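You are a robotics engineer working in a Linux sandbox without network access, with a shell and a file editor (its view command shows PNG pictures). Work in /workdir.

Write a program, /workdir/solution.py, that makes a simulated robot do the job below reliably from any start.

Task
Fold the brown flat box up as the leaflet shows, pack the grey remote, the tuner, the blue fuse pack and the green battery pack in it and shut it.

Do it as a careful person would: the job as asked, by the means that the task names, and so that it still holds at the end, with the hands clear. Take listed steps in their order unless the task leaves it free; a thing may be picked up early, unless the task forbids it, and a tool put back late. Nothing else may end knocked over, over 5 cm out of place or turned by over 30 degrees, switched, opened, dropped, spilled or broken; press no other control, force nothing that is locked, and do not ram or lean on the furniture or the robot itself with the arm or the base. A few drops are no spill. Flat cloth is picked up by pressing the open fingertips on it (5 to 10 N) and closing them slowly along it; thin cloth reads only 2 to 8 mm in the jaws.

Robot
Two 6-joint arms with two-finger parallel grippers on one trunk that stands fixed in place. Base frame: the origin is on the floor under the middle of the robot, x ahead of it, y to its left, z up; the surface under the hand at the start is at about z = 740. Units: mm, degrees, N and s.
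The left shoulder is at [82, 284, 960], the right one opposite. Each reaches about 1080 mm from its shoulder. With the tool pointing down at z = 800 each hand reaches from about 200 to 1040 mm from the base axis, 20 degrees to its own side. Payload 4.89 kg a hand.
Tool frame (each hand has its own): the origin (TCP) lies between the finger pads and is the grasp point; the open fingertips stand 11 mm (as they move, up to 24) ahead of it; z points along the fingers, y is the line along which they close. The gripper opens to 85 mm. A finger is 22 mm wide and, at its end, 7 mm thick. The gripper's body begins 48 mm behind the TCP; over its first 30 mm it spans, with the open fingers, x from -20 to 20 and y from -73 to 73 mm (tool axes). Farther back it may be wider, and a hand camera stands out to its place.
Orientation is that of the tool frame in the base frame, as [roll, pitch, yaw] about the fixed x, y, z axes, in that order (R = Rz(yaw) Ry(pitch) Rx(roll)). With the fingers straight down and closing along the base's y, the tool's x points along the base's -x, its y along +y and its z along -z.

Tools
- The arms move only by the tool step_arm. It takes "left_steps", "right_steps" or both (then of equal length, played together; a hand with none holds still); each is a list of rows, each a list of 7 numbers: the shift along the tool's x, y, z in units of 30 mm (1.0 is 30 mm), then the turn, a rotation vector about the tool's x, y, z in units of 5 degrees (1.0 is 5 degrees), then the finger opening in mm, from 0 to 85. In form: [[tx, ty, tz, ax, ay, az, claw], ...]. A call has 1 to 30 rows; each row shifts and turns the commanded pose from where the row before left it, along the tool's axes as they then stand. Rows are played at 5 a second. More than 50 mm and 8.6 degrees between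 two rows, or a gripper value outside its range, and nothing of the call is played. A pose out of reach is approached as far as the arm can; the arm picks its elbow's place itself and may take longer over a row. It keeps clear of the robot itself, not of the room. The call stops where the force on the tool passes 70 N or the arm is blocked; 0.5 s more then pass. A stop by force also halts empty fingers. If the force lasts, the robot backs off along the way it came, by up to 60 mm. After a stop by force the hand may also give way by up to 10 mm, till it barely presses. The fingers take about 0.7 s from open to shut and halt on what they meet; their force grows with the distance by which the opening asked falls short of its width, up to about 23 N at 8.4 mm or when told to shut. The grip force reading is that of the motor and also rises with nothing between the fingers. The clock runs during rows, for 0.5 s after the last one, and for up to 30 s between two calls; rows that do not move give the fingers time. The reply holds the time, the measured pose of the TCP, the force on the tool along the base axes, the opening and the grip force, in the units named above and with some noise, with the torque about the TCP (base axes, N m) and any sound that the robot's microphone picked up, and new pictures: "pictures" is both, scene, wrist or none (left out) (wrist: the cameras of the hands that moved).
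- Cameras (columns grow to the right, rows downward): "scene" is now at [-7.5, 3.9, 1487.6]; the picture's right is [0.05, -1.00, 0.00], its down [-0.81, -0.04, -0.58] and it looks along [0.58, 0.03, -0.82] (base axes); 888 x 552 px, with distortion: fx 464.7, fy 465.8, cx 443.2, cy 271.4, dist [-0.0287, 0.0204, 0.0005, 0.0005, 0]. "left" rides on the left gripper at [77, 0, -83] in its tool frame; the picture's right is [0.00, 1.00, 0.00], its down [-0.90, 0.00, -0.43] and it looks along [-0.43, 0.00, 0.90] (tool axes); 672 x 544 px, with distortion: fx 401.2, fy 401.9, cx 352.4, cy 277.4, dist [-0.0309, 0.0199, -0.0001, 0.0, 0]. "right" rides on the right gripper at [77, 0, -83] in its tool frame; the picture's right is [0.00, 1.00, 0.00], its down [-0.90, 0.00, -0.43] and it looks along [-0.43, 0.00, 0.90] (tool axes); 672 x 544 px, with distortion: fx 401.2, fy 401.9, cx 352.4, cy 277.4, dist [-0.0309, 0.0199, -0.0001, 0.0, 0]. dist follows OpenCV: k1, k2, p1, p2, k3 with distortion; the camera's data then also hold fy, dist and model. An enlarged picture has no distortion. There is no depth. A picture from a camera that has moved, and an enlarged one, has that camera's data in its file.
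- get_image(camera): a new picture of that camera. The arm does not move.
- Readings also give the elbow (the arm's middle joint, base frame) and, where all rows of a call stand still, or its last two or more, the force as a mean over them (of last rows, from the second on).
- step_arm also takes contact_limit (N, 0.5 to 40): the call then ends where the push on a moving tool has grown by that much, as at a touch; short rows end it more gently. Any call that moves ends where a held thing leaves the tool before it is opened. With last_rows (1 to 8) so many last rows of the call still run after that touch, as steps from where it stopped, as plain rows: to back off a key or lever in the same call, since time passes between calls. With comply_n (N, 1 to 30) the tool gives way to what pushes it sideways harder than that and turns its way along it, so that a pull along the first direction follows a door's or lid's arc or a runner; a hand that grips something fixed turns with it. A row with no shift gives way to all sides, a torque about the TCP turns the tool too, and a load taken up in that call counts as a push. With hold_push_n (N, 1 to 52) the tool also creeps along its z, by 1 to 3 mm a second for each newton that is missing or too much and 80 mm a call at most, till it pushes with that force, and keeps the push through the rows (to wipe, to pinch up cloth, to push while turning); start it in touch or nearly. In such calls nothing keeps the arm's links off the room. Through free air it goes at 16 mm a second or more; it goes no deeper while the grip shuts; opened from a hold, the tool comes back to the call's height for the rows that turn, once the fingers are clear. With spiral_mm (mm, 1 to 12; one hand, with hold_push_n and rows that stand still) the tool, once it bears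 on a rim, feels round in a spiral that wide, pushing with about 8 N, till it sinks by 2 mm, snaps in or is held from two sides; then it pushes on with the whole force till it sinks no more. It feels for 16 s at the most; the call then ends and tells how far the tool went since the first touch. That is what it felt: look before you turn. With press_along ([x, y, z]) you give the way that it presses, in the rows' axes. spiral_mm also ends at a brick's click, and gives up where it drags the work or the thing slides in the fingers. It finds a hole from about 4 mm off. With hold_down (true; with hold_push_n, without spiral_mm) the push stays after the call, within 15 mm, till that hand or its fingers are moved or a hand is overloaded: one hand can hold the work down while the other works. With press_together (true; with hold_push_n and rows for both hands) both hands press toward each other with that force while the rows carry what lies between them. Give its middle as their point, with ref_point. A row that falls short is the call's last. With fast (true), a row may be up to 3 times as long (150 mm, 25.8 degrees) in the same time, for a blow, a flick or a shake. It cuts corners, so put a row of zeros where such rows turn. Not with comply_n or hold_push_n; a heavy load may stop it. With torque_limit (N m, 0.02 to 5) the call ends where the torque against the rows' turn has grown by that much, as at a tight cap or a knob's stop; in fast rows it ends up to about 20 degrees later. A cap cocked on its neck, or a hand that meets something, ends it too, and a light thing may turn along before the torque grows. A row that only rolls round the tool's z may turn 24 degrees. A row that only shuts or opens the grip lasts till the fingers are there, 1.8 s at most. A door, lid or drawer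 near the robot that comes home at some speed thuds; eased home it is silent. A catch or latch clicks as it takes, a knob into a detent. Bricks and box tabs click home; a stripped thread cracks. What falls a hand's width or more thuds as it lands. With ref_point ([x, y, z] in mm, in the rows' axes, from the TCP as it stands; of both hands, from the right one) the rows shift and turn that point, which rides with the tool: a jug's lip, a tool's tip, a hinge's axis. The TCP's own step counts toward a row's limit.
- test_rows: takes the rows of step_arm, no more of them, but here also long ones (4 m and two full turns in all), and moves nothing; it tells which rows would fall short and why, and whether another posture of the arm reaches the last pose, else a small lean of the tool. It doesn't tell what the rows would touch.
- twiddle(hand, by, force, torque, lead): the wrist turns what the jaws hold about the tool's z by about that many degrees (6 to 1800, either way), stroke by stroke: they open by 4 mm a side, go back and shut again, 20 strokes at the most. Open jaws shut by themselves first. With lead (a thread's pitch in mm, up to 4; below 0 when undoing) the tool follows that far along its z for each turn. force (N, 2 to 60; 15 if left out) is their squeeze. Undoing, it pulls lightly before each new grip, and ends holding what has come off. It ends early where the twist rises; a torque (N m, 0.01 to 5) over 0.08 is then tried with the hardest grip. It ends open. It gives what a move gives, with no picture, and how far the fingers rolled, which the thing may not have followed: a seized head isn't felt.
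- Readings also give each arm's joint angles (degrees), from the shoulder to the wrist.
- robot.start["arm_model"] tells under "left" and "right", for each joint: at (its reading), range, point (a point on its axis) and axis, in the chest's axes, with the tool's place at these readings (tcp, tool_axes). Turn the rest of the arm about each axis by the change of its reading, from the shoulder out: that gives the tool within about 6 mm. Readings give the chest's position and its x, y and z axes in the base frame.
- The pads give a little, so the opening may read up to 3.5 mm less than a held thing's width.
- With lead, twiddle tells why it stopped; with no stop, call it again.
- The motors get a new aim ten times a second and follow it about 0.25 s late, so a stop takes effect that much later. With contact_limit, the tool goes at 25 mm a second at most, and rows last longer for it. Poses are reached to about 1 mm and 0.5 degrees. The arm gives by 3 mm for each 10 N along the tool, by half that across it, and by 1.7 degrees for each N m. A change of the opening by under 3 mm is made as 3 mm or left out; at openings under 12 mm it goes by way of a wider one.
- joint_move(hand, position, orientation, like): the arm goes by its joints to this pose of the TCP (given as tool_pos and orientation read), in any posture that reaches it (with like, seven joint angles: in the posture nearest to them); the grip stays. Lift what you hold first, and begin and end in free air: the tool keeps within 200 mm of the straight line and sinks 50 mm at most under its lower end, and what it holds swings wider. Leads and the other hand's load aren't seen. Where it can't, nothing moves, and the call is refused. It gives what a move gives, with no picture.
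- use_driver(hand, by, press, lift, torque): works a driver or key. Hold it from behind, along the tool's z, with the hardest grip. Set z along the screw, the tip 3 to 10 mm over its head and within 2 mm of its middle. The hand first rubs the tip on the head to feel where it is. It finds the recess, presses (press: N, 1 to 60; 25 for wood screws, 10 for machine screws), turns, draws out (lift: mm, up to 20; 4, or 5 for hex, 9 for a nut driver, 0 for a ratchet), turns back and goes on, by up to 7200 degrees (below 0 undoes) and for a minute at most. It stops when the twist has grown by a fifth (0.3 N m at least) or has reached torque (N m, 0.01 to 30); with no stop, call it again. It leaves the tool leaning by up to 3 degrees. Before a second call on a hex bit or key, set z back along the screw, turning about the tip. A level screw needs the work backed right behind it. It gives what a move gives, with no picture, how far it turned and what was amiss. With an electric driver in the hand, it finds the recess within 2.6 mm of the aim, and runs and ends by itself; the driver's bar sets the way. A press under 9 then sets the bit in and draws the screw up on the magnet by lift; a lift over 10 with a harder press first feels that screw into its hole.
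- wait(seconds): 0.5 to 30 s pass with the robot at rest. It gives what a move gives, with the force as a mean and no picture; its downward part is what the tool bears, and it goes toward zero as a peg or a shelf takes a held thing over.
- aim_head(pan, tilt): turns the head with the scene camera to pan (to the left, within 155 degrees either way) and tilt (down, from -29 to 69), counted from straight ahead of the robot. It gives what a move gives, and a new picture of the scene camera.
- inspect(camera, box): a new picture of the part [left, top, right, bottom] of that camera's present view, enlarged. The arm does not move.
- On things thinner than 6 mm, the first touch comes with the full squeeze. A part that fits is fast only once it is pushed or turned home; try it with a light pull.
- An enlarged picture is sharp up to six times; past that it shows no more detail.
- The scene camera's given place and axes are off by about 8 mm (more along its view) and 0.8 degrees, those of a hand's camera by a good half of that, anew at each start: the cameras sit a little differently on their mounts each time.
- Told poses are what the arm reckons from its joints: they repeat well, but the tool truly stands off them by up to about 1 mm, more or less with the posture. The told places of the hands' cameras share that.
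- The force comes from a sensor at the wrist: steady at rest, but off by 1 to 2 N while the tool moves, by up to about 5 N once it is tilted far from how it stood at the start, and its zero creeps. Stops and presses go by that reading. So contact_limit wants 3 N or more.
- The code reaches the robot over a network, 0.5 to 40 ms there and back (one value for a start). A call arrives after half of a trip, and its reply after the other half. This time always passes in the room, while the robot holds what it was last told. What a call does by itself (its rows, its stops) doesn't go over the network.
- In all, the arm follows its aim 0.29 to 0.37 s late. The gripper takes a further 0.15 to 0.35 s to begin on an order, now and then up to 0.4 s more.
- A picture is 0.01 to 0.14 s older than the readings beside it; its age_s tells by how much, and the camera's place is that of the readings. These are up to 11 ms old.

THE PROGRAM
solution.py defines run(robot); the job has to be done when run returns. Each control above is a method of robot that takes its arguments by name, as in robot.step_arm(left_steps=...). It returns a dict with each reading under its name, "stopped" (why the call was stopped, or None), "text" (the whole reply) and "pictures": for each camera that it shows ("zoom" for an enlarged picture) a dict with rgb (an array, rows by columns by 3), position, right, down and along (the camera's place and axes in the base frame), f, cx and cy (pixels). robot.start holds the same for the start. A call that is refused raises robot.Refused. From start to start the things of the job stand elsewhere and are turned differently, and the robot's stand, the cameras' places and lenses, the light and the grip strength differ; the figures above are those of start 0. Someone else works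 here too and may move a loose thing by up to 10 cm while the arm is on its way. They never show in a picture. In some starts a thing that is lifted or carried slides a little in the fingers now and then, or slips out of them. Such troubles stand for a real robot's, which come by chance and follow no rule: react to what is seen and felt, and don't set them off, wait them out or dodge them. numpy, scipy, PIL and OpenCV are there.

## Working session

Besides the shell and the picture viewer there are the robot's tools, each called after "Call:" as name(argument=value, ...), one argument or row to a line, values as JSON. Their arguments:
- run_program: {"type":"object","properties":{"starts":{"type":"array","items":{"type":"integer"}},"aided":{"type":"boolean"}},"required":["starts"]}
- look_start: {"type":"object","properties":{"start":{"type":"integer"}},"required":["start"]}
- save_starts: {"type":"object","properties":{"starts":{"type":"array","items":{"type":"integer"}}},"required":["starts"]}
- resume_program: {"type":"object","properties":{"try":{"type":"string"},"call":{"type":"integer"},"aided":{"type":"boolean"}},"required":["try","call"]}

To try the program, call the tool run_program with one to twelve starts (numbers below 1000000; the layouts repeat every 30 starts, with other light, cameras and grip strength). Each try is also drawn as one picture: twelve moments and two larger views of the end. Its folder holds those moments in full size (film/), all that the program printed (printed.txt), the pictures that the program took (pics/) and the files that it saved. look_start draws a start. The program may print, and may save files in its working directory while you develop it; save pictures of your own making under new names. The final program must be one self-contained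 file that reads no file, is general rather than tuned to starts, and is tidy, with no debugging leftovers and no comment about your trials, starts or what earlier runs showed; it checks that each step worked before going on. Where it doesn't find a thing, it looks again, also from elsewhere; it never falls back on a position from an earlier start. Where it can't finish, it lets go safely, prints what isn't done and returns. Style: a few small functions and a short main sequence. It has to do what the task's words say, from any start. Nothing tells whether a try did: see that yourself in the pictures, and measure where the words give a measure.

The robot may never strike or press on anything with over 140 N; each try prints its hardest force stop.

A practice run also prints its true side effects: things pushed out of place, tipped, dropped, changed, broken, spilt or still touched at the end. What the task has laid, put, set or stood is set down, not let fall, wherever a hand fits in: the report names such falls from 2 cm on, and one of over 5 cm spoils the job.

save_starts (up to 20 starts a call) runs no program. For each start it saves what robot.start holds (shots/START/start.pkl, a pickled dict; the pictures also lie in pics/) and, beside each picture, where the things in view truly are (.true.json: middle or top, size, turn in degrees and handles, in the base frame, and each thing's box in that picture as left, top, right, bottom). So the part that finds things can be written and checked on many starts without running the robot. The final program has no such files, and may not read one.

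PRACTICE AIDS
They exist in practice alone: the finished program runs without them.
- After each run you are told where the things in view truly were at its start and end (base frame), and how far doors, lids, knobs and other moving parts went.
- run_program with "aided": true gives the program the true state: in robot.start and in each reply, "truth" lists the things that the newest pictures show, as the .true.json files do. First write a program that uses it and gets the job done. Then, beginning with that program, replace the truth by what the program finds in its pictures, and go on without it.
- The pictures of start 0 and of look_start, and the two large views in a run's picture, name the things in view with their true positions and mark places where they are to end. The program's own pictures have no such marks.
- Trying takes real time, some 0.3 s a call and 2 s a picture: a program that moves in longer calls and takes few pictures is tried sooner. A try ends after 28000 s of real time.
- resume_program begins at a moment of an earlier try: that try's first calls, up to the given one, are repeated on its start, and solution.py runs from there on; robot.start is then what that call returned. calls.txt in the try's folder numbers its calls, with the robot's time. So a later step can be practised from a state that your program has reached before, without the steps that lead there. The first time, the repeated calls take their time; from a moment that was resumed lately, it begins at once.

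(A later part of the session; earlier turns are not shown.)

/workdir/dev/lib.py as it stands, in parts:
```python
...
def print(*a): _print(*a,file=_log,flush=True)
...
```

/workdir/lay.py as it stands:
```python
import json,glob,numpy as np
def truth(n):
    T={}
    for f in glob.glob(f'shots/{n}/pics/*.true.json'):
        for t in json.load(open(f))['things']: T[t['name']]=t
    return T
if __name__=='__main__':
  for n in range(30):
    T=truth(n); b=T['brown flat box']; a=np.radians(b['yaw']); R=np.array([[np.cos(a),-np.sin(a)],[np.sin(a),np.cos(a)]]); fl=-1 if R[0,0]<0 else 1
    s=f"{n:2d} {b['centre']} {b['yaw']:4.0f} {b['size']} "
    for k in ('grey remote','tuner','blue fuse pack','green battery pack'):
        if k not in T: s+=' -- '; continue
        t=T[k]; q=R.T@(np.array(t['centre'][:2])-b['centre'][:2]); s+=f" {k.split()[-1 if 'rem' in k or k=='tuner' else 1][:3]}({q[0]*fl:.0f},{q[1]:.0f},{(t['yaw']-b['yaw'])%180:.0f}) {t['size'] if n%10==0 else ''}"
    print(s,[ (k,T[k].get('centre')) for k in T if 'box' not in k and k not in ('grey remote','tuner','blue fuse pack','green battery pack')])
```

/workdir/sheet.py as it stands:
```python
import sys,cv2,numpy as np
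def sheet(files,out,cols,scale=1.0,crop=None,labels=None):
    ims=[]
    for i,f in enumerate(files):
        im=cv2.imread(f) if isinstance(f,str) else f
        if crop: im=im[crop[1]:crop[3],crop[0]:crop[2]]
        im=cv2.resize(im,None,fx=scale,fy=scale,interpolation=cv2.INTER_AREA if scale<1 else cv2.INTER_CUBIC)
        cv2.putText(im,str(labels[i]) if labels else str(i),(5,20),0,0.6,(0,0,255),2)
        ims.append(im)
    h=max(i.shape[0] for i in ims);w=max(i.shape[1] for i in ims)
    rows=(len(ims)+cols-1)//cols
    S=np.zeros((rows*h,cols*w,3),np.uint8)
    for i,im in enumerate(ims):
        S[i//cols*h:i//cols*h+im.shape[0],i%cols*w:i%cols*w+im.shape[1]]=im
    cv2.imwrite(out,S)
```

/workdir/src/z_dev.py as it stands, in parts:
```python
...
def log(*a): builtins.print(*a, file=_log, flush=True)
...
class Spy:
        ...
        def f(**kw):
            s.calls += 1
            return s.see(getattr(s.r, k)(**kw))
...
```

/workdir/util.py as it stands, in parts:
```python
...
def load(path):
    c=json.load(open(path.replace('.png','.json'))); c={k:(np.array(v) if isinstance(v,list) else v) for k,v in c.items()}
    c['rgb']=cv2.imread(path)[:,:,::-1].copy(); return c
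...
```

Call:
run_program(
  starts=[15,1,3,4,7,27,26,28],
  aided=true,
)

```text
start 15: the program ran to its end; ended at 822 s after 481 calls; force stops 0; side effects: none; picture: runs/046_start15/film.png
truly, at the start (base frame, mm): brown flat box middle [610.0, 147.0, 741.0], turned -20.0 degrees; grey remote middle [866.0, -223.0, 749.0], turned 91.0 degrees; brown flat box inside top [610.0, 149.0, 743.0], turned -20.0 degrees; tuner middle [689.0, -325.0, 748.0], turned 151.0 degrees; blue fuse pack middle [560.0, 527.0, 751.0], turned 9.0 degrees; green battery pack middle [699.0, 569.0, 749.0], turned 154.0 degrees; brown flat box left lid wing middle [575.0, 393.0, 741.0], turned to 0.0 degrees (shut 90.0, open 0.0); brown flat box lid middle [683.0, 350.0, 741.0], turned to 0.0 degrees (shut 90.0, open 0.0); brown flat box left back ear middle [529.0, 293.0, 741.0], turned to 0.0 degrees (shut 90.0, open 0.0); brown flat box inner wall middle [554.0, -8.0, 741.0], turned to -0.0 degrees (shut 90.0, open 0.0); brown flat box lid flap middle [717.0, 445.0, 741.0], turned to 0.0 degrees (shut 90.0, open 0.0); brown flat box wall top middle [563.0, 17.0, 741.0], turned to -0.0 degrees (shut 90.0, open 0.0); brown flat box back wall middle [647.0, 251.0, 741.0], turned to -0.0 degrees (shut 90.0, open 0.0); brown flat box front wall middle [572.0, 43.0, 741.0], turned to -0.0 degrees (shut 90.0, open 0.0); brown flat box right front ear middle [690.0, -1.0, 741.0], turned to -0.0 degrees (shut 90.0, open 0.0); brown flat box right lid wing middle [793.0, 314.0, 741.0], turned to 0.0 degrees (shut 90.0, open 0.0)
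truly, at the end (base frame, mm): brown flat box middle [571.0, 117.0, 741.0], turned -22.0 degrees; grey remote middle [620.0, 106.0, 752.0], turned 156.0 degrees; brown flat box inside top [572.0, 119.0, 743.0], turned -22.0 degrees; tuner middle [523.0, 103.0, 751.0], turned 68.0 degrees; blue fuse pack middle [534.0, 175.0, 754.0], turned -113.0 degrees; green battery pack middle [583.0, 158.0, 752.0], turned 68.0 degrees; brown flat box left back ear middle [532.0, 222.0, 766.0], turned to 89.4 degrees (shut 90.0, open 0.0); brown flat box back wall middle [603.0, 199.0, 766.0], turned to 87.4 degrees (shut 90.0, open 0.0); brown flat box lid middle [574.0, 124.0, 789.0], turned to 93.0 degrees (shut 90.0, open 0.0); brown flat box right back ear middle [671.0, 167.0, 766.0], turned to 89.4 degrees (shut 90.0, open 0.0); brown flat box left lid wing middle [482.0, 157.0, 770.0], turned to 89.5 degrees (shut 90.0, open 0.0); brown flat box left side middle [476.0, 155.0, 766.0], turned to 89.7 degrees (shut 90.0, open 0.0); brown flat box right lid wing middle [662.0, 86.0, 770.0], turned to 92.0 degrees (shut 90.0, open 0.0); brown flat box right side middle [665.0, 80.0, 766.0], turned to 89.7 degrees (shut 90.0, open 0.0); brown flat box wall top middle [540.0, 40.0, 789.0], turned to 93.0 degrees (shut 90.0, open 0.0); brown flat box lid flap middle [543.0, 47.0, 769.0], turned to 86.6 degrees (shut 90.0, open 0.0)
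truly, parts that move: brown flat box left lid wing turns from 90 (shut) to 0 (open) degrees: 0 at the start, 0 to 168.6 on the way, 89.5 at the end; brown flat box lid turns from 90 (shut) to 0 (open) degrees: 0 at the start, -1.9 to 93 on the way, 93 at the end; brown flat box left back ear turns from 90 (shut) to 0 (open) degrees: 0 at the start, -61.5 to 172 on the way, 89.4 at the end; brown flat box inner wall turns from 90 (shut) to 0 (open) degrees: -0 at the start, -0 to 124.1 on the way, 86.1 at the end; brown flat box lid flap turns from 90 (shut) to 0 (open) degrees: 0 at the start, 0 to 100.9 on the way, 86.6 at the end; brown flat box wall top turns from 90 (shut) to 0 (open) degrees: -0 at the start, -0 to 95 on the way, 93 at the end; brown flat box back wall turns from 90 (shut) to 0 (open) degrees: -0 at the start, -0.3 to 90.7 on the way, 87.4 at the end; brown flat box front wall turns from 90 (shut) to 0 (open) degrees: -0 at the start, -0 to 91.3 on the way, 89.4 at the end

start 1: the program ran to its end; ended at 746 s after 431 calls; force stops 0; side effects: none; picture: runs/046_start1/film.png
truly, at the start (base frame, mm): brown flat box middle [569.0, 18.0, 741.0], turned -8.0 degrees; grey remote middle [551.0, -241.0, 749.0], turned 0.0 degrees; brown flat box inside top [569.0, 20.0, 743.0], turned -8.0 degrees; tuner middle [760.0, -211.0, 748.0], turned 33.0 degrees; blue fuse pack middle [686.0, 387.0, 751.0], turned -179.0 degrees; green battery pack middle [791.0, 367.0, 749.0], turned -146.0 degrees; brown flat box lid middle [599.0, 232.0, 741.0], turned to 0.0 degrees (shut 90.0, open 0.0); brown flat box lid flap middle [613.0, 332.0, 741.0], turned to 0.0 degrees (shut 90.0, open 0.0); brown flat box left lid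 wing middle [485.0, 251.0, 741.0], turned to 0.0 degrees (shut 90.0, open 0.0); brown flat box right lid wing middle [714.0, 219.0, 741.0], turned to 0.0 degrees (shut 90.0, open 0.0); brown flat box back wall middle [584.0, 128.0, 741.0], turned to -0.0 degrees (shut 90.0, open 0.0); brown flat box inner wall middle [546.0, -146.0, 741.0], turned to -0.0 degrees (shut 90.0, open 0.0); brown flat box right front ear middle [677.0, -111.0, 741.0], turned to -0.0 degrees (shut 90.0, open 0.0); brown flat box wall top middle [550.0, -119.0, 741.0], turned to -0.0 degrees (shut 90.0, open 0.0); brown flat box left back ear middle [460.0, 144.0, 741.0], turned to 0.0 degrees (shut 90.0, open 0.0); brown flat box front wall middle [553.0, -92.0, 741.0], turned to -0.0 degrees (shut 90.0, open 0.0)
truly, at the end (base frame, mm): brown flat box middle [543.0, 20.0, 741.0], turned -8.0 degrees; grey remote middle [595.0, 24.0, 752.0], turned -9.0 degrees; brown flat box inside top [543.0, 21.0, 743.0], turned -8.0 degrees; tuner middle [496.0, -4.0, 751.0], turned 81.0 degrees; blue fuse pack middle [493.0, 67.0, 754.0], turned 81.0 degrees; green battery pack middle [545.0, 61.0, 752.0], turned 82.0 degrees; brown flat box back wall middle [555.0, 107.0, 766.0], turned to 87.4 degrees (shut 90.0, open 0.0); brown flat box left back ear middle [481.0, 113.0, 766.0], turned to 89.4 degrees (shut 90.0, open 0.0); brown flat box right back ear middle [629.0, 92.0, 766.0], turned to 89.4 degrees (shut 90.0, open 0.0); brown flat box wall top middle [531.0, -63.0, 790.0], turned to 90.4 degrees (shut 90.0, open 0.0); brown flat box right front ear middle [602.0, -73.0, 766.0], turned to 89.6 degrees (shut 90.0, open 0.0); brown flat box front wall middle [530.0, -66.0, 766.0], turned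 to 89.4 degrees (shut 90.0, open 0.0); brown flat box inner wall middle [531.0, -59.0, 766.0], turned to 88.8 degrees (shut 90.0, open 0.0); brown flat box lid flap middle [532.0, -55.0, 768.0], turned to 86.5 degrees (shut 90.0, open 0.0); brown flat box lid middle [544.0, 27.0, 789.0], turned to 93.1 degrees (shut 90.0, open 0.0); brown flat box left front ear middle [459.0, -52.0, 766.0], turned to 89.6 degrees (shut 90.0, open 0.0)
truly, parts that move: brown flat box lid turns from 90 (shut) to 0 (open) degrees: 0 at the start, -2 to 93.1 on the way, 93.1 at the end; brown flat box lid flap turns from 90 (shut) to 0 (open) degrees: 0 at the start, 0 to 104.9 on the way, 86.5 at the end; brown flat box left lid wing turns from 90 (shut) to 0 (open) degrees: 0 at the start, 0 to 171.4 on the way, 89.5 at the end; brown flat box right lid wing turns from 90 (shut) to 0 (open) degrees: 0 at the start, 0 to 167.6 on the way, 94.8 at the end; brown flat box back wall turns from 90 (shut) to 0 (open) degrees: -0 at the start, -1.6 to 90.7 on the way, 87.4 at the end; brown flat box inner wall turns from 90 (shut) to 0 (open) degrees: -0 at the start, -0 to 122.8 on the way, 88.8 at the end; brown flat box right front ear turns from 90 (shut) to 0 (open) degrees: -0 at the start, -39.8 to 145.5 on the way, 89.6 at the end; brown flat box wall top turns from 90 (shut) to 0 (open) degrees: -0 at the start, -0 to 91.9 on the way, 90.4 at the end

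start 3: the program ran to its end; ended at 705 s after 417 calls; force stops 0; side effects: none; picture: runs/046_start3/film.png
truly, at the start (base frame, mm): brown flat box middle [622.0, 21.0, 741.0], turned -5.0 degrees; grey remote middle [652.0, -246.0, 749.0], turned -94.0 degrees; brown flat box inside top [622.0, 22.0, 743.0], turned -5.0 degrees; tuner middle [887.0, -254.0, 748.0], turned 134.0 degrees; blue fuse pack middle [861.0, 360.0, 751.0], turned -87.0 degrees; green battery pack middle [719.0, 463.0, 749.0], turned -57.0 degrees; brown flat box wall top middle [609.0, -117.0, 741.0], turned to -0.0 degrees (shut 90.0, open 0.0); brown flat box inner wall middle [606.0, -144.0, 741.0], turned to -0.0 degrees (shut 90.0, open 0.0); brown flat box front wall middle [611.0, -90.0, 741.0], turned to -0.0 degrees (shut 90.0, open 0.0); brown flat box left front ear middle [486.0, -80.0, 741.0], turned to -0.0 degrees (shut 90.0, open 0.0); brown flat box lid flap middle [651.0, 337.0, 741.0], turned to 0.0 degrees (shut 90.0, open 0.0); brown flat box left lid wing middle [527.0, 250.0, 741.0], turned to 0.0 degrees (shut 90.0, open 0.0); brown flat box left side middle [497.0, 32.0, 741.0], turned to 0.0 degrees (shut 90.0, open 0.0); brown flat box lid middle [642.0, 236.0, 741.0], turned to 0.0 degrees (shut 90.0, open 0.0); brown flat box right front ear middle [736.0, -103.0, 741.0], turned to -0.0 degrees (shut 90.0, open 0.0); brown flat box right side middle [747.0, 9.0, 741.0], turned to 0.0 degrees (shut 90.0, open 0.0)
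truly, at the end (base frame, mm): brown flat box middle [618.0, 11.0, 741.0], turned -6.0 degrees; grey remote middle [669.0, 15.0, 752.0], turned -8.0 degrees; brown flat box inside top [618.0, 12.0, 743.0], turned -6.0 degrees; tuner middle [571.0, -14.0, 751.0], turned 84.0 degrees; blue fuse pack middle [567.0, 57.0, 754.0], turned -97.0 degrees; green battery pack middle [619.0, 53.0, 752.0], turned -96.0 degrees; brown flat box left back ear middle [552.0, 102.0, 766.0], turned to 89.4 degrees (shut 90.0, open 0.0); brown flat box wall top middle [609.0, -72.0, 789.0], turned to 91.5 degrees (shut 90.0, open 0.0); brown flat box back wall middle [627.0, 98.0, 766.0], turned to 87.4 degrees (shut 90.0, open 0.0); brown flat box front wall middle [608.0, -76.0, 766.0], turned to 89.4 degrees (shut 90.0, open 0.0); brown flat box inner wall middle [609.0, -69.0, 766.0], turned to 87.7 degrees (shut 90.0, open 0.0); brown flat box lid flap middle [609.0, -64.0, 768.0], turned to 86.5 degrees (shut 90.0, open 0.0); brown flat box right front ear middle [681.0, -80.0, 766.0], turned to 89.6 degrees (shut 90.0, open 0.0); brown flat box left front ear middle [536.0, -64.0, 766.0], turned to 89.6 degrees (shut 90.0, open 0.0); brown flat box right back ear middle [701.0, 86.0, 766.0], turned to 89.4 degrees (shut 90.0, open 0.0); brown flat box lid middle [618.0, 18.0, 789.0], turned to 93.2 degrees (shut 90.0, open 0.0)
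truly, parts that move: brown flat box wall top turns from 90 (shut) to 0 (open) degrees: -0 at the start, -0 to 92.9 on the way, 91.5 at the end; brown flat box inner wall turns from 90 (shut) to 0 (open) degrees: -0 at the start, -0 to 125 on the way, 87.7 at the end; brown flat box front wall turns from 90 (shut) to 0 (open) degrees: -0 at the start, -0 to 91.6 on the way, 89.4 at the end; brown flat box left front ear turns from 90 (shut) to 0 (open) degrees: -0 at the start, -64 to 146.9 on the way, 89.6 at the end; brown flat box lid flap turns from 90 (shut) to 0 (open) degrees: 0 at the start, 0 to 105.1 on the way, 86.5 at the end; brown flat box left lid wing turns from 90 (shut) to 0 (open) degrees: 0 at the start, 0 to 170.1 on the way, 89.6 at the end; brown flat box left side turns from 90 (shut) to 0 (open) degrees: 0 at the start, 0 to 156.2 on the way, 89.5 at the end; brown flat box lid turns from 90 (shut) to 0 (open) degrees: 0 at the start, -1.9 to 93.2 on the way, 93.2 at the end

start 4: the program ran to its end; ended at 827 s after 486 calls; force stops 0; side effects: none; picture: runs/046_start4/film.png
truly, at the start (base frame, mm): brown flat box middle [650.0, 23.0, 741.0], turned 24.0 degrees; grey remote middle [672.0, -320.0, 749.0], turned 105.0 degrees; brown flat box inside top [649.0, 25.0, 743.0], turned 24.0 degrees; tuner middle [827.0, -205.0, 748.0], turned 71.0 degrees; blue fuse pack middle [655.0, 405.0, 751.0], turned -113.0 degrees; green battery pack middle [865.0, 396.0, 749.0], turned -62.0 degrees; brown flat box right lid wing middle [666.0, 271.0, 741.0], turned to 0.0 degrees (shut 90.0, open 0.0); brown flat box lid middle [562.0, 221.0, 741.0], turned to -0.0 degrees (shut 90.0, open 0.0); brown flat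 box right back ear middle [720.0, 175.0, 741.0], turned to 0.0 degrees (shut 90.0, open 0.0); brown flat box back wall middle [605.0, 124.0, 741.0], turned to -0.0 degrees (shut 90.0, open 0.0); brown flat box lid flap middle [520.0, 313.0, 741.0], turned to 0.0 degrees (shut 90.0, open 0.0); brown flat box left front ear middle [582.0, -131.0, 741.0], turned to -0.0 degrees (shut 90.0, open 0.0); brown flat box left side middle [535.0, -28.0, 741.0], turned to 0.0 degrees (shut 90.0, open 0.0); brown flat box left lid wing middle [455.0, 176.0, 741.0], turned to 0.0 degrees (shut 90.0, open 0.0); brown flat box right side middle [765.0, 75.0, 741.0], turned to 0.0 degrees (shut 90.0, open 0.0); brown flat box wall top middle [707.0, -103.0, 741.0], turned to -0.0 degrees (shut 90.0, open 0.0)
truly, at the end (base frame, mm): brown flat box middle [656.0, 16.0, 741.0], turned 23.0 degrees; grey remote middle [703.0, 45.0, 752.0], turned -161.0 degrees; brown flat box inside top [656.0, 17.0, 743.0], turned 23.0 degrees; tuner middle [629.0, -29.0, 751.0], turned 112.0 degrees; blue fuse pack middle [588.0, 30.0, 754.0], turned -68.0 degrees; green battery pack middle [637.0, 51.0, 752.0], turned -67.0 degrees; brown flat box right back ear middle [693.0, 121.0, 766.0], turned to 89.4 degrees (shut 90.0, open 0.0); brown flat box back wall middle [623.0, 97.0, 766.0], turned to 87.4 degrees (shut 90.0, open 0.0); brown flat box wall top middle [688.0, -61.0, 789.0], turned to 92.9 degrees (shut 90.0, open 0.0); brown flat box left back ear middle [555.0, 64.0, 766.0], turned to 89.4 degrees (shut 90.0, open 0.0); brown flat box front wall middle [690.0, -65.0, 766.0], turned to 89.4 degrees (shut 90.0, open 0.0); brown flat box inner wall middle [687.0, -58.0, 766.0],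 turned to 86.3 degrees (shut 90.0, open 0.0); brown flat box lid flap middle [685.0, -54.0, 769.0], turned to 86.6 degrees (shut 90.0, open 0.0); brown flat box lid middle [654.0, 22.0, 789.0], turned to 93.0 degrees (shut 90.0, open 0.0); brown flat box left side middle [563.0, -23.0, 766.0], turned to 89.7 degrees (shut 90.0, open 0.0); brown flat box left lid wing middle [565.0, -18.0, 770.0], turned to 89.4 degrees (shut 90.0, open 0.0)
truly, parts that move: brown flat box right lid wing turns from 90 (shut) to 0 (open) degrees: 0 at the start, 0 to 167.3 on the way, 94.7 at the end; brown flat box lid turns from 90 (shut) to 0 (open) degrees: -0 at the start, -1.9 to 93 on the way, 93 at the end; brown flat box right back ear turns from 90 (shut) to 0 (open) degrees: 0 at the start, -50.8 to 168.3 on the way, 89.4 at the end; brown flat box back wall turns from 90 (shut) to 0 (open) degrees: -0 at the start, -1.7 to 90.7 on the way, 87.4 at the end; brown flat box lid flap turns from 90 (shut) to 0 (open) degrees: 0 at the start, 0 to 103.9 on the way, 86.6 at the end; brown flat box left front ear turns from 90 (shut) to 0 (open) degrees: -0 at the start, -54.2 to 146.7 on the way, 89.6 at the end; brown flat box left side turns from 90 (shut) to 0 (open) degrees: 0 at the start, 0 to 153.3 on the way, 89.7 at the end; brown flat box left lid wing turns from 90 (shut) to 0 (open) degrees: 0 at the start, -0.4 to 165.8 on the way, 89.4 at the end

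start 7: the program ran to its end; ended at 749 s after 458 calls; force stops 0; side effects: none; picture: runs/046_start7/film.png
truly, at the start (base frame, mm): brown flat box middle [598.0, -110.0, 741.0], turned -15.0 degrees; grey remote middle [601.0, -387.0, 749.0], turned -74.0 degrees; brown flat box inside top [599.0, -108.0, 743.0], turned -15.0 degrees; tuner middle [794.0, -307.0, 748.0], turned 87.0 degrees; blue fuse pack middle [574.0, 289.0, 751.0], turned 16.0 degrees; green battery pack middle [669.0, 267.0, 749.0], turned -177.0 degrees; brown flat box lid flap middle [678.0, 198.0, 741.0], turned to 0.0 degrees (shut 90.0, open 0.0); brown flat box lid middle [653.0, 100.0, 741.0], turned to 0.0 degrees (shut 90.0, open 0.0); brown flat box inner wall middle [557.0, -269.0, 741.0], turned to -0.0 degrees (shut 90.0, open 0.0); brown flat box wall top middle [564.0, -243.0, 741.0], turned to -0.0 degrees (shut 90.0, open 0.0); brown flat box left lid wing middle [542.0, 132.0, 741.0], turned to 0.0 degrees (shut 90.0, open 0.0); brown flat box front wall middle [571.0, -217.0, 741.0], turned to -0.0 degrees (shut 90.0, open 0.0); brown flat box right lid wing middle [765.0, 74.0, 741.0], turned to 0.0 degrees (shut 90.0, open 0.0); brown flat box left front ear middle [449.0, -187.0, 741.0], turned to -0.0 degrees (shut 90.0, open 0.0); brown flat box right front ear middle [692.0, -250.0, 741.0], turned to -0.0 degrees (shut 90.0, open 0.0); brown flat box back wall middle [626.0, -2.0, 741.0], turned to -0.0 degrees (shut 90.0, open 0.0)
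truly, at the end (base frame, mm): brown flat box middle [587.0, -117.0, 741.0], turned -16.0 degrees; grey remote middle [637.0, -119.0, 752.0], turned -17.0 degrees; brown flat box inside top [587.0, -115.0, 743.0], turned -16.0 degrees; tuner middle [532.0, -132.0, 751.0], turned 73.0 degrees; blue fuse pack middle [543.0, -61.0, 754.0], turned -108.0 degrees; green battery pack middle [593.0, -76.0, 752.0], turned 73.0 degrees; brown flat box wall top middle [563.0, -197.0, 790.0], turned to 89.4 degrees (shut 90.0, open 0.0); brown flat box right front ear middle [633.0, -217.0, 766.0], turned to 89.6 degrees (shut 90.0, open 0.0); brown flat box front wall middle [562.0, -200.0, 766.0], turned to 89.4 degrees (shut 90.0, open 0.0); brown flat box lid flap middle [566.0, -189.0, 769.0], turned to 86.8 degrees (shut 90.0, open 0.0); brown flat box inner wall middle [564.0, -193.0, 766.0], turned to 89.8 degrees (shut 90.0, open 0.0); brown flat box left front ear middle [494.0, -176.0, 766.0], turned to 89.6 degrees (shut 90.0, open 0.0); brown flat box lid middle [589.0, -110.0, 789.0], turned to 92.8 degrees (shut 90.0, open 0.0); brown flat box right lid wing middle [681.0, -140.0, 771.0], turned to 90.7 degrees (shut 90.0, open 0.0); brown flat box right side middle [684.0, -145.0, 766.0], turned to 89.3 degrees (shut 90.0, open 0.0); brown flat box left lid wing middle [494.0, -86.0, 771.0], turned to 89.5 degrees (shut 90.0, open 0.0)
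truly, parts that move: brown flat box lid flap turns from 90 (shut) to 0 (open) degrees: 0 at the start, 0 to 103.3 on the way, 86.8 at the end; brown flat box lid turns from 90 (shut) to 0 (open) degrees: 0 at the start, -1.9 to 92.8 on the way, 92.8 at the end; brown flat box inner wall turns from 90 (shut) to 0 (open) degrees: -0 at the start, -0 to 125.9 on the way, 89.8 at the end; brown flat box wall top turns from 90 (shut) to 0 (open) degrees: -0 at the start, -0 to 91.1 on the way, 89.4 at the end; brown flat box left lid wing turns from 90 (shut) to 0 (open) degrees: 0 at the start, 0 to 168.6 on the way, 89.5 at the end; brown flat box front wall turns from 90 (shut) to 0 (open) degrees: -0 at the start, -0 to 91.8 on the way, 89.4 at the end; brown flat box right lid wing turns from 90 (shut) to 0 (open) degrees: 0 at the start, 0 to 162.6 on the way, 90.7 at the end; brown flat box left front ear turns from 90 (shut) to 0 (open) degrees: -0 at the start, -47.7 to 150.4 on the way, 89.6 at the end

start 27: the program ran to its end; ended at 535 s after 338 calls; force stops 3, the hardest at 77 N; side effects: flat box lid is still touched; flat box left dust is still touched; picture: runs/046_start27/film.png
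truly, at the start (base frame, mm): brown flat box middle [499.0, 106.0, 741.0], turned 8.0 degrees; grey remote middle [488.0, -301.0, 749.0], turned 40.0 degrees; brown flat box inside top [498.0, 108.0, 743.0], turned 8.0 degrees; tuner middle [780.0, -316.0, 748.0], turned -57.0 degrees; blue fuse pack middle [474.0, 518.0, 751.0], turned -56.0 degrees; green battery pack middle [691.0, 375.0, 749.0], turned 108.0 degrees; brown flat box inner wall middle [522.0, -57.0, 741.0], turned to -0.0 degrees (shut 90.0, open 0.0); brown flat box wall top middle [518.0, -30.0, 741.0], turned to -0.0 degrees (shut 90.0, open 0.0); brown flat box front wall middle [514.0, -3.0, 741.0], turned to -0.0 degrees (shut 90.0, open 0.0); brown flat box right front ear middle [639.0, 13.0, 741.0], turned to -0.0 degrees (shut 90.0, open 0.0); brown flat box left front ear middle [390.0, -23.0, 741.0], turned to -0.0 degrees (shut 90.0, open 0.0); leaflet middle [819.0, -18.0, 873.0], turned -91.0 degrees; brown flat box right lid wing middle [582.0, 340.0, 741.0], turned to 0.0 degrees (shut 90.0, open 0.0); brown flat box right side middle [623.0, 124.0, 741.0], turned to 0.0 degrees (shut 90.0, open 0.0); brown flat box right back ear middle [607.0, 233.0, 741.0], turned to 0.0 degrees (shut 90.0, open 0.0); brown flat box left side middle [374.0, 89.0, 741.0], turned to 0.0 degrees (shut 90.0, open 0.0)
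truly, at the end (base frame, mm): brown flat box middle [501.0, 100.0, 748.0], turned 7.0 degrees; brown flat box inside top [500.0, 102.0, 749.0], turned 7.0 degrees; blue fuse pack middle [474.0, 518.0, 751.0], turned -56.0 degrees; green battery pack middle [734.0, 425.0, 749.0], turned 104.0 degrees; brown flat box left lid wing middle [358.0, 303.0, 741.0], turned to -0.0 degrees (shut 90.0, open 0.0); brown flat box lid middle [473.0, 315.0, 741.0], turned to -0.0 degrees (shut 90.0, open 0.0); brown flat box back wall middle [487.0, 210.0, 741.0], turned to 4.3 degrees (shut 90.0, open 0.0); brown flat box right lid wing middle [567.0, 330.0, 760.0], turned to 95.6 degrees (shut 90.0, open 0.0); brown flat box right back ear middle [564.0, 191.0, 766.0], turned to 95.6 degrees (shut 90.0, open 0.0); brown flat box left back ear middle [416.0, 172.0, 766.0], turned to 96.5 degrees (shut 90.0, open 0.0); brown flat box lid flap middle [461.0, 415.0, 742.0], turned to 0.1 degrees (shut 90.0, open 0.0); brown flat box right side middle [601.0, 115.0, 772.0], turned to 89.4 degrees (shut 90.0, open 0.0); brown flat box left side middle [399.0, 89.0, 772.0], turned to 89.4 degrees (shut 90.0, open 0.0); brown flat box inner wall middle [510.0, 23.0, 778.0], turned to 88.6 degrees (shut 90.0, open 0.0); brown flat box wall top middle [511.0, 21.0, 802.0], turned to 90.6 degrees (shut 90.0, open 0.0); brown flat box front wall middle [511.0, 16.0, 779.0], turned to 89.4 degrees (shut 90.0, open 0.0)
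truly, parts that move: brown flat box inner wall turns from 90 (shut) to 0 (open) degrees: -0 at the start, -0 to 126.6 on the way, 88.6 at the end; brown flat box wall top turns from 90 (shut) to 0 (open) degrees: -0 at the start, -0 to 92.1 on the way, 90.6 at the end; brown flat box front wall turns from 90 (shut) to 0 (open) degrees: -0 at the start, -0 to 91.6 on the way, 89.4 at the end; brown flat box right front ear turns from 90 (shut) to 0 (open) degrees: -0 at the start, -50.1 to 147.5 on the way, 89.6 at the end; brown flat box left front ear turns from 90 (shut) to 0 (open) degrees: -0 at the start, -57.3 to 147.1 on the way, 89.6 at the end; brown flat box right lid wing turns from 90 (shut) to 0 (open) degrees: 0 at the start, 0 to 168.8 on the way, 95.6 at the end; brown flat box right side turns from 90 (shut) to 0 (open) degrees: 0 at the start, 0 to 152.2 on the way, 89.4 at the end; brown flat box right back ear turns from 90 (shut) to 0 (open) degrees: 0 at the start, -50.1 to 169.9 on the way, 95.6 at the end

start 26: the program ran to its end; ended at 700 s after 417 calls; force stops 0; side effects: none; picture: runs/046_start26/film.png
truly, at the start (base frame, mm): brown flat box middle [640.0, 15.0, 741.0], turned 26.0 degrees; grey remote middle [547.0, -326.0, 749.0], turned 30.0 degrees; brown flat box inside top [640.0, 17.0, 743.0], turned 26.0 degrees; tuner middle [798.0, -314.0, 748.0], turned 109.0 degrees; blue fuse pack middle [745.0, 303.0, 751.0], turned 103.0 degrees; green battery pack middle [830.0, 306.0, 749.0], turned 105.0 degrees; brown flat box left front ear middle [576.0, -140.0, 741.0], turned to -0.0 degrees (shut 90.0, open 0.0); brown flat box right lid wing middle [650.0, 263.0, 741.0], turned to 0.0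 degrees (shut 90.0, open 0.0); brown flat box left side middle [527.0, -39.0, 741.0], turned to 0.0 degrees (shut 90.0, open 0.0); brown flat box right back ear middle [706.0, 169.0, 741.0], turned to 0.0 degrees (shut 90.0, open 0.0); brown flat box lid middle [547.0, 210.0, 741.0], turned to -0.0 degrees (shut 90.0, open 0.0); brown flat box lid flap middle [503.0, 302.0, 741.0], turned to 0.0 degrees (shut 90.0, open 0.0); brown flat box front wall middle [688.0, -85.0, 741.0], turned to -0.0 degrees (shut 90.0, open 0.0); brown flat box wall top middle [700.0, -109.0, 741.0], turned to -0.0 degrees (shut 90.0, open 0.0); brown flat box inner wall middle [712.0, -134.0, 741.0], turned to -0.0 degrees (shut 90.0, open 0.0); brown flat box back wall middle [593.0, 115.0, 741.0], turned to -0.0 degrees (shut 90.0, open 0.0)
truly, at the end (base frame, mm): brown flat box middle [645.0, 9.0, 741.0], turned 23.0 degrees; grey remote middle [685.0, 41.0, 752.0], turned 21.0 degrees; brown flat box inside top [644.0, 10.0, 743.0], turned 23.0 degrees; tuner middle [620.0, -36.0, 751.0], turned 113.0 degrees; blue fuse pack middle [579.0, 25.0, 754.0], turned 113.0 degrees; green battery pack middle [626.0, 44.0, 752.0], turned 113.0 degrees; brown flat box right back ear middle [680.0, 115.0, 766.0], turned to 89.4 degrees (shut 90.0, open 0.0); brown flat box back wall middle [610.0, 89.0, 766.0], turned to 87.4 degrees (shut 90.0, open 0.0); brown flat box wall top middle [678.0, -68.0, 789.0], turned to 92.0 degrees (shut 90.0, open 0.0); brown flat box front wall middle [679.0, -71.0, 766.0], turned to 89.4 degrees (shut 90.0, open 0.0); brown flat box left back ear middle [543.0, 55.0, 766.0], turned to 89.4 degrees (shut 90.0, open 0.0); brown flat box lid flap middle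 [675.0, -60.0, 769.0], turned to 86.8 degrees (shut 90.0, open 0.0); brown flat box inner wall middle [677.0, -64.0, 766.0], turned to 87.2 degrees (shut 90.0, open 0.0); brown flat box left side middle [551.0, -32.0, 766.0], turned to 89.5 degrees (shut 90.0, open 0.0); brown flat box left lid wing middle [554.0, -26.0, 771.0], turned to 89.4 degrees (shut 90.0, open 0.0); brown flat box lid middle [642.0, 15.0, 789.0], turned to 92.8 degrees (shut 90.0, open 0.0)
truly, parts that move: brown flat box left front ear turns from 90 (shut) to 0 (open) degrees: -0 at the start, -54.9 to 150.7 on the way, 89.6 at the end; brown flat box right lid wing turns from 90 (shut) to 0 (open) degrees: 0 at the start, 0 to 164.8 on the way, 93.1 at the end; brown flat box left side turns from 90 (shut) to 0 (open) degrees: 0 at the start, 0 to 153.5 on the way, 89.5 at the end; brown flat box right back ear turns from 90 (shut) to 0 (open) degrees: 0 at the start, -40.5 to 167.6 on the way, 89.4 at the end; brown flat box lid turns from 90 (shut) to 0 (open) degrees: -0 at the start, -1.9 to 92.8 on the way, 92.8 at the end; brown flat box lid flap turns from 90 (shut) to 0 (open) degrees: 0 at the start, 0 to 105.1 on the way, 86.8 at the end; brown flat box front wall turns from 90 (shut) to 0 (open) degrees: -0 at the start, -0 to 91.9 on the way, 89.4 at the end; brown flat box wall top turns from 90 (shut) to 0 (open) degrees: -0 at the start, -0 to 93.5 on the way, 92 at the end

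start 28: the program ran to its end; ended at 720 s after 434 calls; force stops 0; side effects: none; picture: runs/046_start28/film.png
truly, at the start (base frame, mm): brown flat box middle [506.0, 26.0, 741.0], turned 2.0 degrees; grey remote middle [548.0, -198.0, 749.0], turned 98.0 degrees; brown flat box inside top [506.0, 27.0, 743.0], turned 2.0 degrees; tuner middle [609.0, -321.0, 748.0], turned 64.0 degrees; blue fuse pack middle [520.0, 433.0, 751.0], turned -131.0 degrees; green battery pack middle [725.0, 391.0, 749.0], turned 17.0 degrees; brown flat box right front ear middle [636.0, -82.0, 741.0], turned to -0.0 degrees (shut 90.0, open 0.0); brown flat box right lid wing middle [613.0, 250.0, 741.0], turned to 0.0 degrees (shut 90.0, open 0.0); brown flat box lid middle [498.0, 242.0, 741.0], turned to 0.0 degrees (shut 90.0, open 0.0); brown flat box inner wall middle [513.0, -139.0, 741.0], turned to -0.0 degrees (shut 90.0, open 0.0); brown flat box wall top middle [512.0, -112.0, 741.0], turned to -0.0 degrees (shut 90.0, open 0.0); brown flat box front wall middle [511.0, -85.0, 741.0], turned to -0.0 degrees (shut 90.0, open 0.0); brown flat box lid flap middle [493.0, 343.0, 741.0], turned to 0.0 degrees (shut 90.0, open 0.0); brown flat box right back ear middle [627.0, 141.0, 741.0], turned to 0.0 degrees (shut 90.0, open 0.0); brown flat box back wall middle [502.0, 136.0, 741.0], turned to -0.0 degrees (shut 90.0, open 0.0); brown flat box right side middle [632.0, 31.0, 741.0], turned to 0.0 degrees (shut 90.0, open 0.0)
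truly, at the end (base frame, mm): brown flat box middle [508.0, 38.0, 741.0], turned 1.0 degrees; grey remote middle [559.0, 49.0, 752.0], turned -180.0 degrees; brown flat box inside top [508.0, 39.0, 743.0], turned 1.0 degrees; tuner middle [467.0, 7.0, 751.0], turned 91.0 degrees; blue fuse pack middle [452.0, 78.0, 754.0], turned 90.0 degrees; green battery pack middle [504.0, 78.0, 752.0], turned -89.0 degrees; brown flat box right back ear middle [581.0, 123.0, 766.0], turned to 89.4 degrees (shut 90.0, open 0.0); brown flat box back wall middle [506.0, 125.0, 766.0], turned to 87.4 degrees (shut 90.0, open 0.0); brown flat box left back ear middle [431.0, 119.0, 766.0], turned to 89.4 degrees (shut 90.0, open 0.0); brown flat box wall top middle [510.0, -46.0, 790.0], turned to 90.1 degrees (shut 90.0, open 0.0); brown flat box lid middle [508.0, 45.0, 789.0], turned to 93.0 degrees (shut 90.0, open 0.0); brown flat box right lid wing middle [605.0, 44.0, 770.0], turned to 90.3 degrees (shut 90.0, open 0.0); brown flat box right front ear middle [583.0, -44.0, 766.0], turned to 89.6 degrees (shut 90.0, open 0.0); brown flat box front wall middle [510.0, -49.0, 766.0], turned to 89.4 degrees (shut 90.0, open 0.0); brown flat box right side middle [610.0, 40.0, 766.0], turned to 89.3 degrees (shut 90.0, open 0.0); brown flat box inner wall middle [510.0, -42.0, 766.0], turned to 89.1 degrees (shut 90.0, open 0.0)
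truly, parts that move: brown flat box right front ear turns from 90 (shut) to 0 (open) degrees: -0 at the start, -45.3 to 147.2 on the way, 89.6 at the end; brown flat box right lid wing turns from 90 (shut) to 0 (open) degrees: 0 at the start, 0 to 162.1 on the way, 90.3 at the end; brown flat box lid turns from 90 (shut) to 0 (open) degrees: 0 at the start, -1.9 to 93 on the way, 93 at the end; brown flat box inner wall turns from 90 (shut) to 0 (open) degrees: -0 at the start, -0 to 126.2 on the way, 89.1 at the end; brown flat box wall top turns from 90 (shut) to 0 (open) degrees: -0 at the start, -0 to 91.6 on the way, 90.1 at the end; brown flat box front wall turns from 90 (shut) to 0 (open) degrees: -0 at the start, -0 to 91.6 on the way, 89.4 at the end; brown flat box lid flap turns from 90 (shut) to 0 (open) degrees: 0 at the start, 0 to 101.6 on the way, 86.6 at the end; brown flat box right back ear turns from 90 (shut) to 0 (open) degrees: 0 at the start, -45.3 to 170.5 on the way, 89.4 at the end
```

```bash
cd /workdir && cat > c.sh <<'E'
#!/bin/bash
# compact report of a run
cd /workdir; n=${1:-$(ls runs | tail -1 | cut -c1-3)}; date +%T
for d in runs/${n}_*; do echo "== ${d#runs/} $(grep -c '^ *lifted \[' $d/log.txt) pries, $(grep -c '^ *gap ' $d/log.txt) grips, $(grep -c '^ *hard ' $d/log.txt) hard, card max $(grep '^ *card ' $d/log.txt | awk '{print $3}' | sort -rn | head -1), last $(grep '^ *card ' $d/log.txt | tail -1 | awk '{print $3}'), share min $(grep '^ *seen' $d/log.txt | sed 's/.*share //' | awk '{print ($1>$2?$1:$2)}' | sort -n | head -1), $(grep '^done' $d/log.txt)"; grep -E 'RETRY|FAILED|Error|reach|thud|passed|blocked' $d/log.txt | cut -c1-170; done
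E
chmod +x c.sh; ./c.sh
```

```text
23:32:27
== 046_start1 6 pries, 5 grips, 2 hard, card max 0.1, last 0.0, share min 0.53, done 745.5
== 046_start15 8 pries, 5 grips, 2 hard, card max 0.15, last 0.0, share min 0.4, done 822.2
== 046_start26 6 pries, 4 grips, 2 hard, card max 0.1, last 0.0, share min 0.57, done 700.3
== 046_start27 4 pries, 0 grips, 2 hard, card max 0.11, last 0.0, share min 0.49, 
   TEXT 446.4 left hand out of reach, approached as far as the arm can: row 1 (row 1: the arm would meet the robot's body; short by 3.0 mm and 0.0 degrees)
   STOP 279 457.9 stopped in row 2 (left hand): the force on the tool passed its limit at 77 N (th
RETRY stopped in row 2 (left hand): the force on the tool passed its limit at 77 N (the readings are from after the stop); the commanded pose is now the measured one
   TEXT 480.8 left hand out of reach, approached as far as the arm can: row 4 (row 4: the arm would meet the robot's body; short by 4.0 mm and 0.0 degrees)
   TEXT 481.6 left hand out of reach, approached as far as the arm can: row 1 (row 1: the arm would meet the robot's body; short by 9.0 mm and 0.0 degrees)
   STOP 307 495.6 stopped in row 2 (left hand): the force on the tool passed its limit at 74 N (th
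RETRY stopped in row 2 (left hand): the force on the tool passed its limit at 74 N (the readings are from after the stop); the commanded pose is now the measured one
   TEXT 519.4 left hand out of reach, approached as far as the arm can: row 4 (row 4: the arm would meet the robot's body; short by 4.0 mm and 0.0 degrees)
   TEXT 520.2 left hand out of reach, approached as far as the arm can: row 1 (row 1: the arm would meet the robot's body; short by 8.0 mm and 0.0 degrees)
   STOP 337 534.8 stopped in row 2 (left hand): the force on the tool passed its limit at 70 N (th
RETRY stopped in row 2 (left hand): the force on the tool passed its limit at 70 N (the readings are from after the stop); the commanded pose is now the measured one
FAILED stopped in row 2 (left hand): the force on the tool passed its limit at 70 N (the readings are from after the stop); the commanded pose is now the measured one
== 046_start28 6 pries, 4 grips, 2 hard, card max 0.11, last 0.0, share min 0.53, done 720.0
== 046_start3 6 pries, 4 grips, 2 hard, card max 0.11, last 0.0, share min 0.58, done 704.7
== 046_start4 6 pries, 5 grips, 2 hard, card max 0.1, last 0.0, share min 0.51, done 827.3
RETRY the green battery pack does not lie at its place in the box
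== 046_start7 7 pries, 5 grips, 2 hard, card max 0.07, last 0.0, share min 0.54, done 748.8
```

```bash
cd /workdir && sed -n '/^9 fold_wing/,/RETRY/p' runs/046_start27/log.txt | cut -c1-200; sed -n '/^14 pack/,/^15 shut/p' runs/046_start4/log.txt | sed 's/np.float64//; s/array//; s/green battery pack//; s/  */ /g' | cut -c1-150; cat t_reach.py; python3 -c "
import pickle,numpy as np
s=pickle.load(open('shots/27/start.pkl','rb'))
print(s['text'][:100]); print(s['arm_model'].keys())"
```

```text
9 fold_wing -1 #254 t=427.8
   seen #256 [500.9 100.4   7. ] err [-0.1  0.4 -0. ] share 0.52 0.51 score 0.74 bawa=4 inwa=88 Lbaea=96 Lsi=89 Rbaea=96 Rliwi=96 Rsi=89 wato=91
   TEXT 446.4 left hand out of reach, approached as far as the arm can: row 1 (row 1: the arm would meet the robot's body; short by 3.0 mm and 0.0 degrees)
   STOP 279 457.9 stopped in row 2 (left hand): the force on the tool passed its limit at 77 N (th
RETRY stopped in row 2 (left hand): the force on the tool passed its limit at 77 N (the readings are from after the stop); the commanded pose is now the measured one
14 pack #369 t=636.6
 seen #372 [653.7 16.7 22.1] err [-0.3 -0.3 0.1] share 0.66 0.65 score 0.74 bawa=6 frwa=89 Lbaea=97 Lfrea=90 Lliwi=94 lifl=51 Rbaea=95 Rliwi=95 wato=9
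 spot #373 [869.2 400.1 118.2] score 1.09 0.5 (([1.6, 5.6, 9. ]), (0.2), 373, 0)
 spot #375 [865.2 396.3 116.8] score 1.03 0.83 (([0.1, 0.3, 9. ]), (-1.2), 375, 0)
 gap 31.9
 STOP 381 662.7 stopped in row 16 (left hand): the force on the tool changed by as much as was a
 down [-0.3 0.1 -0.1] [-0.8 -0.2 0.6] 31.9
 spot #385 [644.3 51. 112.2] score 0.7 0.42 (([-3.1, 7.7, 12. ]), (0.2), 385, 0)
 STOP 387 672.3 stopped in row 2 (left hand): the force on the tool changed by as much as was as
 spot #391 [645.3 51. 112.3] score 0.69 0.45 (([-3.5, 8.6, 12. ]), (0.3), 391, 0)
 STOP 393 681.2 stopped in row 2 (left hand): the force on the tool changed by as much as was as
 spot #397 [630.1 44.5 112.7] score 0.67 0.33 (([-3.8, -8. , 12. ]), (0.7), 397, 0)
 spot #399 [643.6 50.5 112.8] score 0.73 0.38 (([-3.4, 6.9, 12. ]), (0.8), 399, 0)
 spot #401 [637.3 47.9 113.5] score 0.67 0.17 (([-3.3, -0.1, 12. ]), (1.5), 401, 0)
 spot #401 [635. 75.7 112.5] score 0.34 0.26 (([23.2, 8.5, 12. ]), (0.5), 401, 0)
 seen #404 [653.7 16.8 22.1] err [-0.3 -0.2 0.1] share 0.67 0.63 score 0.73 bawa=6 frwa=89 Lbaea=97 Lfrea=90 Lliwi=94 lifl=51 Rbaea=95 Rliwi=95 wato=9
 spot #405 [634.1 45.9 113.7] score 0.68 0.4 (([-3.9, -3.8, 12. ]), (1.7), 405, 0)
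 spot #407 [644. 50.4 112.2] score 0.72 0.36 (([-3.5, 7.2, 12. ]), (0.2), 407, 0)
 STOP 409 701.1 stopped in row 2 (left hand): the force on the tool changed by as much as was as
 spot #413 [637.6 47.9 114.7] score 0.67 0.17 (([-3.5, 0.1, 12. ]), (2.7), 413, 0)
 spot #413 [635.7 74.6 112.1] score 0.35 0.26 (([22. , 8.6, 12. ]), (0.1), 413, 0)
 seen #416 [653.7 16.7 22.1] err [-0.3 -0.3 0.1] share 0.65 0.64 score 0.73 bawa=6 frwa=89 Lbaea=97 Lfrea=90 Lliwi=94 lifl=51 Rbaea=95 Rliwi=95 wato=9
 spot #417 [635.4 46. 114.1] score 0.68 0.43 (([-4.3, -2.6, 12. ]), (2.1), 417, 0)
 spot #419 [643.6 50.9 112.8] score 0.72 0.33 (([-3.1, 7. , 12. ]), (0.8), 419, 0)
 STOP 421 718.8 stopped in row 2 (left hand): the force on the tool changed by as much as was as
 spot #425 [638.4 48.3 114.4] score 0.68 0.19 (([-3.5, 1. , 12. ]), (2.4), 425, 0)
 spot #425 [635.1 74.9 111.8] score 0.34 0.26 (([22.6, 8.1, 12. ]), (-0.2), 425, 0)
 seen #428 [653.8 16.8 22.2] err [-0.2 -0.2 0.2] share 0.64 0.65 score 0.73 bawa=6 frwa=89 Lbaea=97 Lfrea=90 Lliwi=94 lifl=51 Rbaea=95 Rliwi=95 wato=9
 spot #429 [634.8 46.6 115.1] score 0.72 0.38 (([-3.5, -2.9, 12. ]), (3.1), 429, 0)
 spot #431 [643.7 50.7 112.6] score 0.72 0.38 (([-3.3, 7. , 12. ]), (0.6), 431, 0)
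RETRY the does not lie at its place in the box
 seen #436 [653.8 16.8 22.1] err [-0.2 -0.2 0.1] share 0.64 0.64 score 0.73 bawa=6 frwa=89 Lbaea=97 Lfrea=90 Lliwi=94 lifl=51 Rbaea=95 Rliwi=95 wato=9
 spot #437 [640.4 50.4 130. ] score 0.7 0.26 (([-3.3, 3. , 12. ]), (18.0), 437, 0)
 spot #439 [636.9 48.5 115.5] score 0.78 0.33 (([-2.6, -0.2, 12. ]), (3.5), 439, 0)
 gap 31.9
 STOP 445 756.6 stopped in row 16 (left hand): the force on the tool changed by as much as was a
 down [ 0.3 -0.8 -3.8] [-0.2 -0.6 -0.5] 31.9
 spot #449 [635. 48.6 114.6] score 0.71 0.21 (([-2.7, -2.3, 12. ]), (1.6), 449, 0)
15 shut #449 t=761.4
import pickle,sys
exec(''.join(open(f'src/{k}.py').read() for k in ('a_head','b_model','c_vision','d_arms','e_find','f_fold','h_shut')))
from lay import truth
np.set_printoptions(precision=0,suppress=True,linewidth=200)
note=angles=lambda *a,**k: None
REC=[]; stage=['']
class Fake(Arms):
    def __init__(s): s.aims={h:(vec(500,y,900),tool_axes(*UPRIGHT),0) for h,y in zip(HANDS,(200,-200))}; s.clicks=0; s.n=0
    def pose(s,h): return s.aims[h][:2]
    def gap(s,h): return 12
    def force(s,h): return s.f
    f=vec(0,0,0)
    def tare(s): pass
    def wait(s,t): pass
    def press(s,h,f): pass
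    def push(s,h,way,n,step=3): s.f=-way*n; return True
    def grip(s,h,o,settle=1): s.clicks+=1
    def move_both(s,paths,**k):
        for h,p in paths.items():
            for w in p: REC.append((stage[0],h,w)); s.aims[h]=w
B0=Frame(500,0,0); job=Job(Fake(),B0,None); job.locate=lambda: True; job.confirm=lambda a: None; job.card_seen=lambda *a: 0
for f,*a in ((fold_side,1),(fold_side,-1),(fold_back_ears,),(fold_front_ears,),(raise_front,),(roll_front,),(lock_front,),(square_back_ears,),(crease_back,),(fold_wing,1),(fold_wing,-1),(fold_flap,),(raise_lid,),(lower_lid,),(tuck_flap,)):
    stage[0]=f.__name__+''.join(map(str,a)); f(job,*a)
NAME=np.array([s+':'+('F' if h=='right' else 'L') for s,h,w in REC]); ISF=np.array([h=='right' for s,h,w in REC])
P=np.array([B0.local(w[0]) for s,h,w in REC]); Z=np.array([w[1][:,2] for s,h,w in REC])
def slack_pts(p,z,side):
    W=p-242*z-np.stack([60+0*side,420*side,960+0*side],1)
    rad=np.sqrt(W[:,0]**2+W[:,1]**2-134**2); th=np.arctan2(W[:,1],W[:,0])+side*np.arctan2(134,rad)
    e=np.stack([np.cos(th),np.sin(th),0*th],1); zr=(z*e).sum(1); n=np.hypot(zr,z[:,2])
    ar,az=-z[:,2]/n,zr/n
    return 817-np.hypot(rad-100*ar,W[:,2]-100*az)
def slack(box):
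    side=np.where(ISF==(box.front_hand=='right'),-1,1)
    return slack_pts(box.at(P),box.way(Z),side)
if __name__=='__main__':
  for n in range(30):
    b=truth(n)['brown flat box']; s=slack(Frame(*b['centre'][:2],b['yaw']))
    print(n,b['centre'][:2],b['yaw'],{k:int(s[NAME==k].min()) for k in dict.fromkeys(NAME.tolist()) if s[NAME==k].min()<15})
time: 0.0
left_tool_pos: [641.6, 363.6, 1065.3]
left_orientation: [180.0, 0.0, -180.0]
left_force: [
dict_keys(['left', 'right'])
```

```bash
cd /workdir && python3 -c "
from sheet import sheet
import glob
z=sorted(glob.glob('runs/046_start4/pics/*left.png'))
z=[f for f in z if int(f.split('/')[-1][:3])>400]
print(z)
sheet([z[1],z[2],z[-1]],'pics/s.png',3,0.8)
"
```

```text
['runs/046_start4/pics/402_left.png', 'runs/046_start4/pics/413_left.png', 'runs/046_start4/pics/419_left.png', 'runs/046_start4/pics/429_left.png', 'runs/046_start4/pics/436_left.png', 'runs/046_start4/pics/442_left.png', 'runs/046_start4/pics/444_left.png', 'runs/046_start4/pics/446_left.png', 'runs/046_start4/pics/452_left.png', 'runs/046_start4/pics/459_left.png', 'runs/046_start4/pics/465_left.png', 'runs/046_start4/pics/471_left.png', 'runs/046_start4/pics/477_left.png', 'runs/046_start4/pics/485_left.png', 'runs/046_start4/pics/496_left.png']
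```

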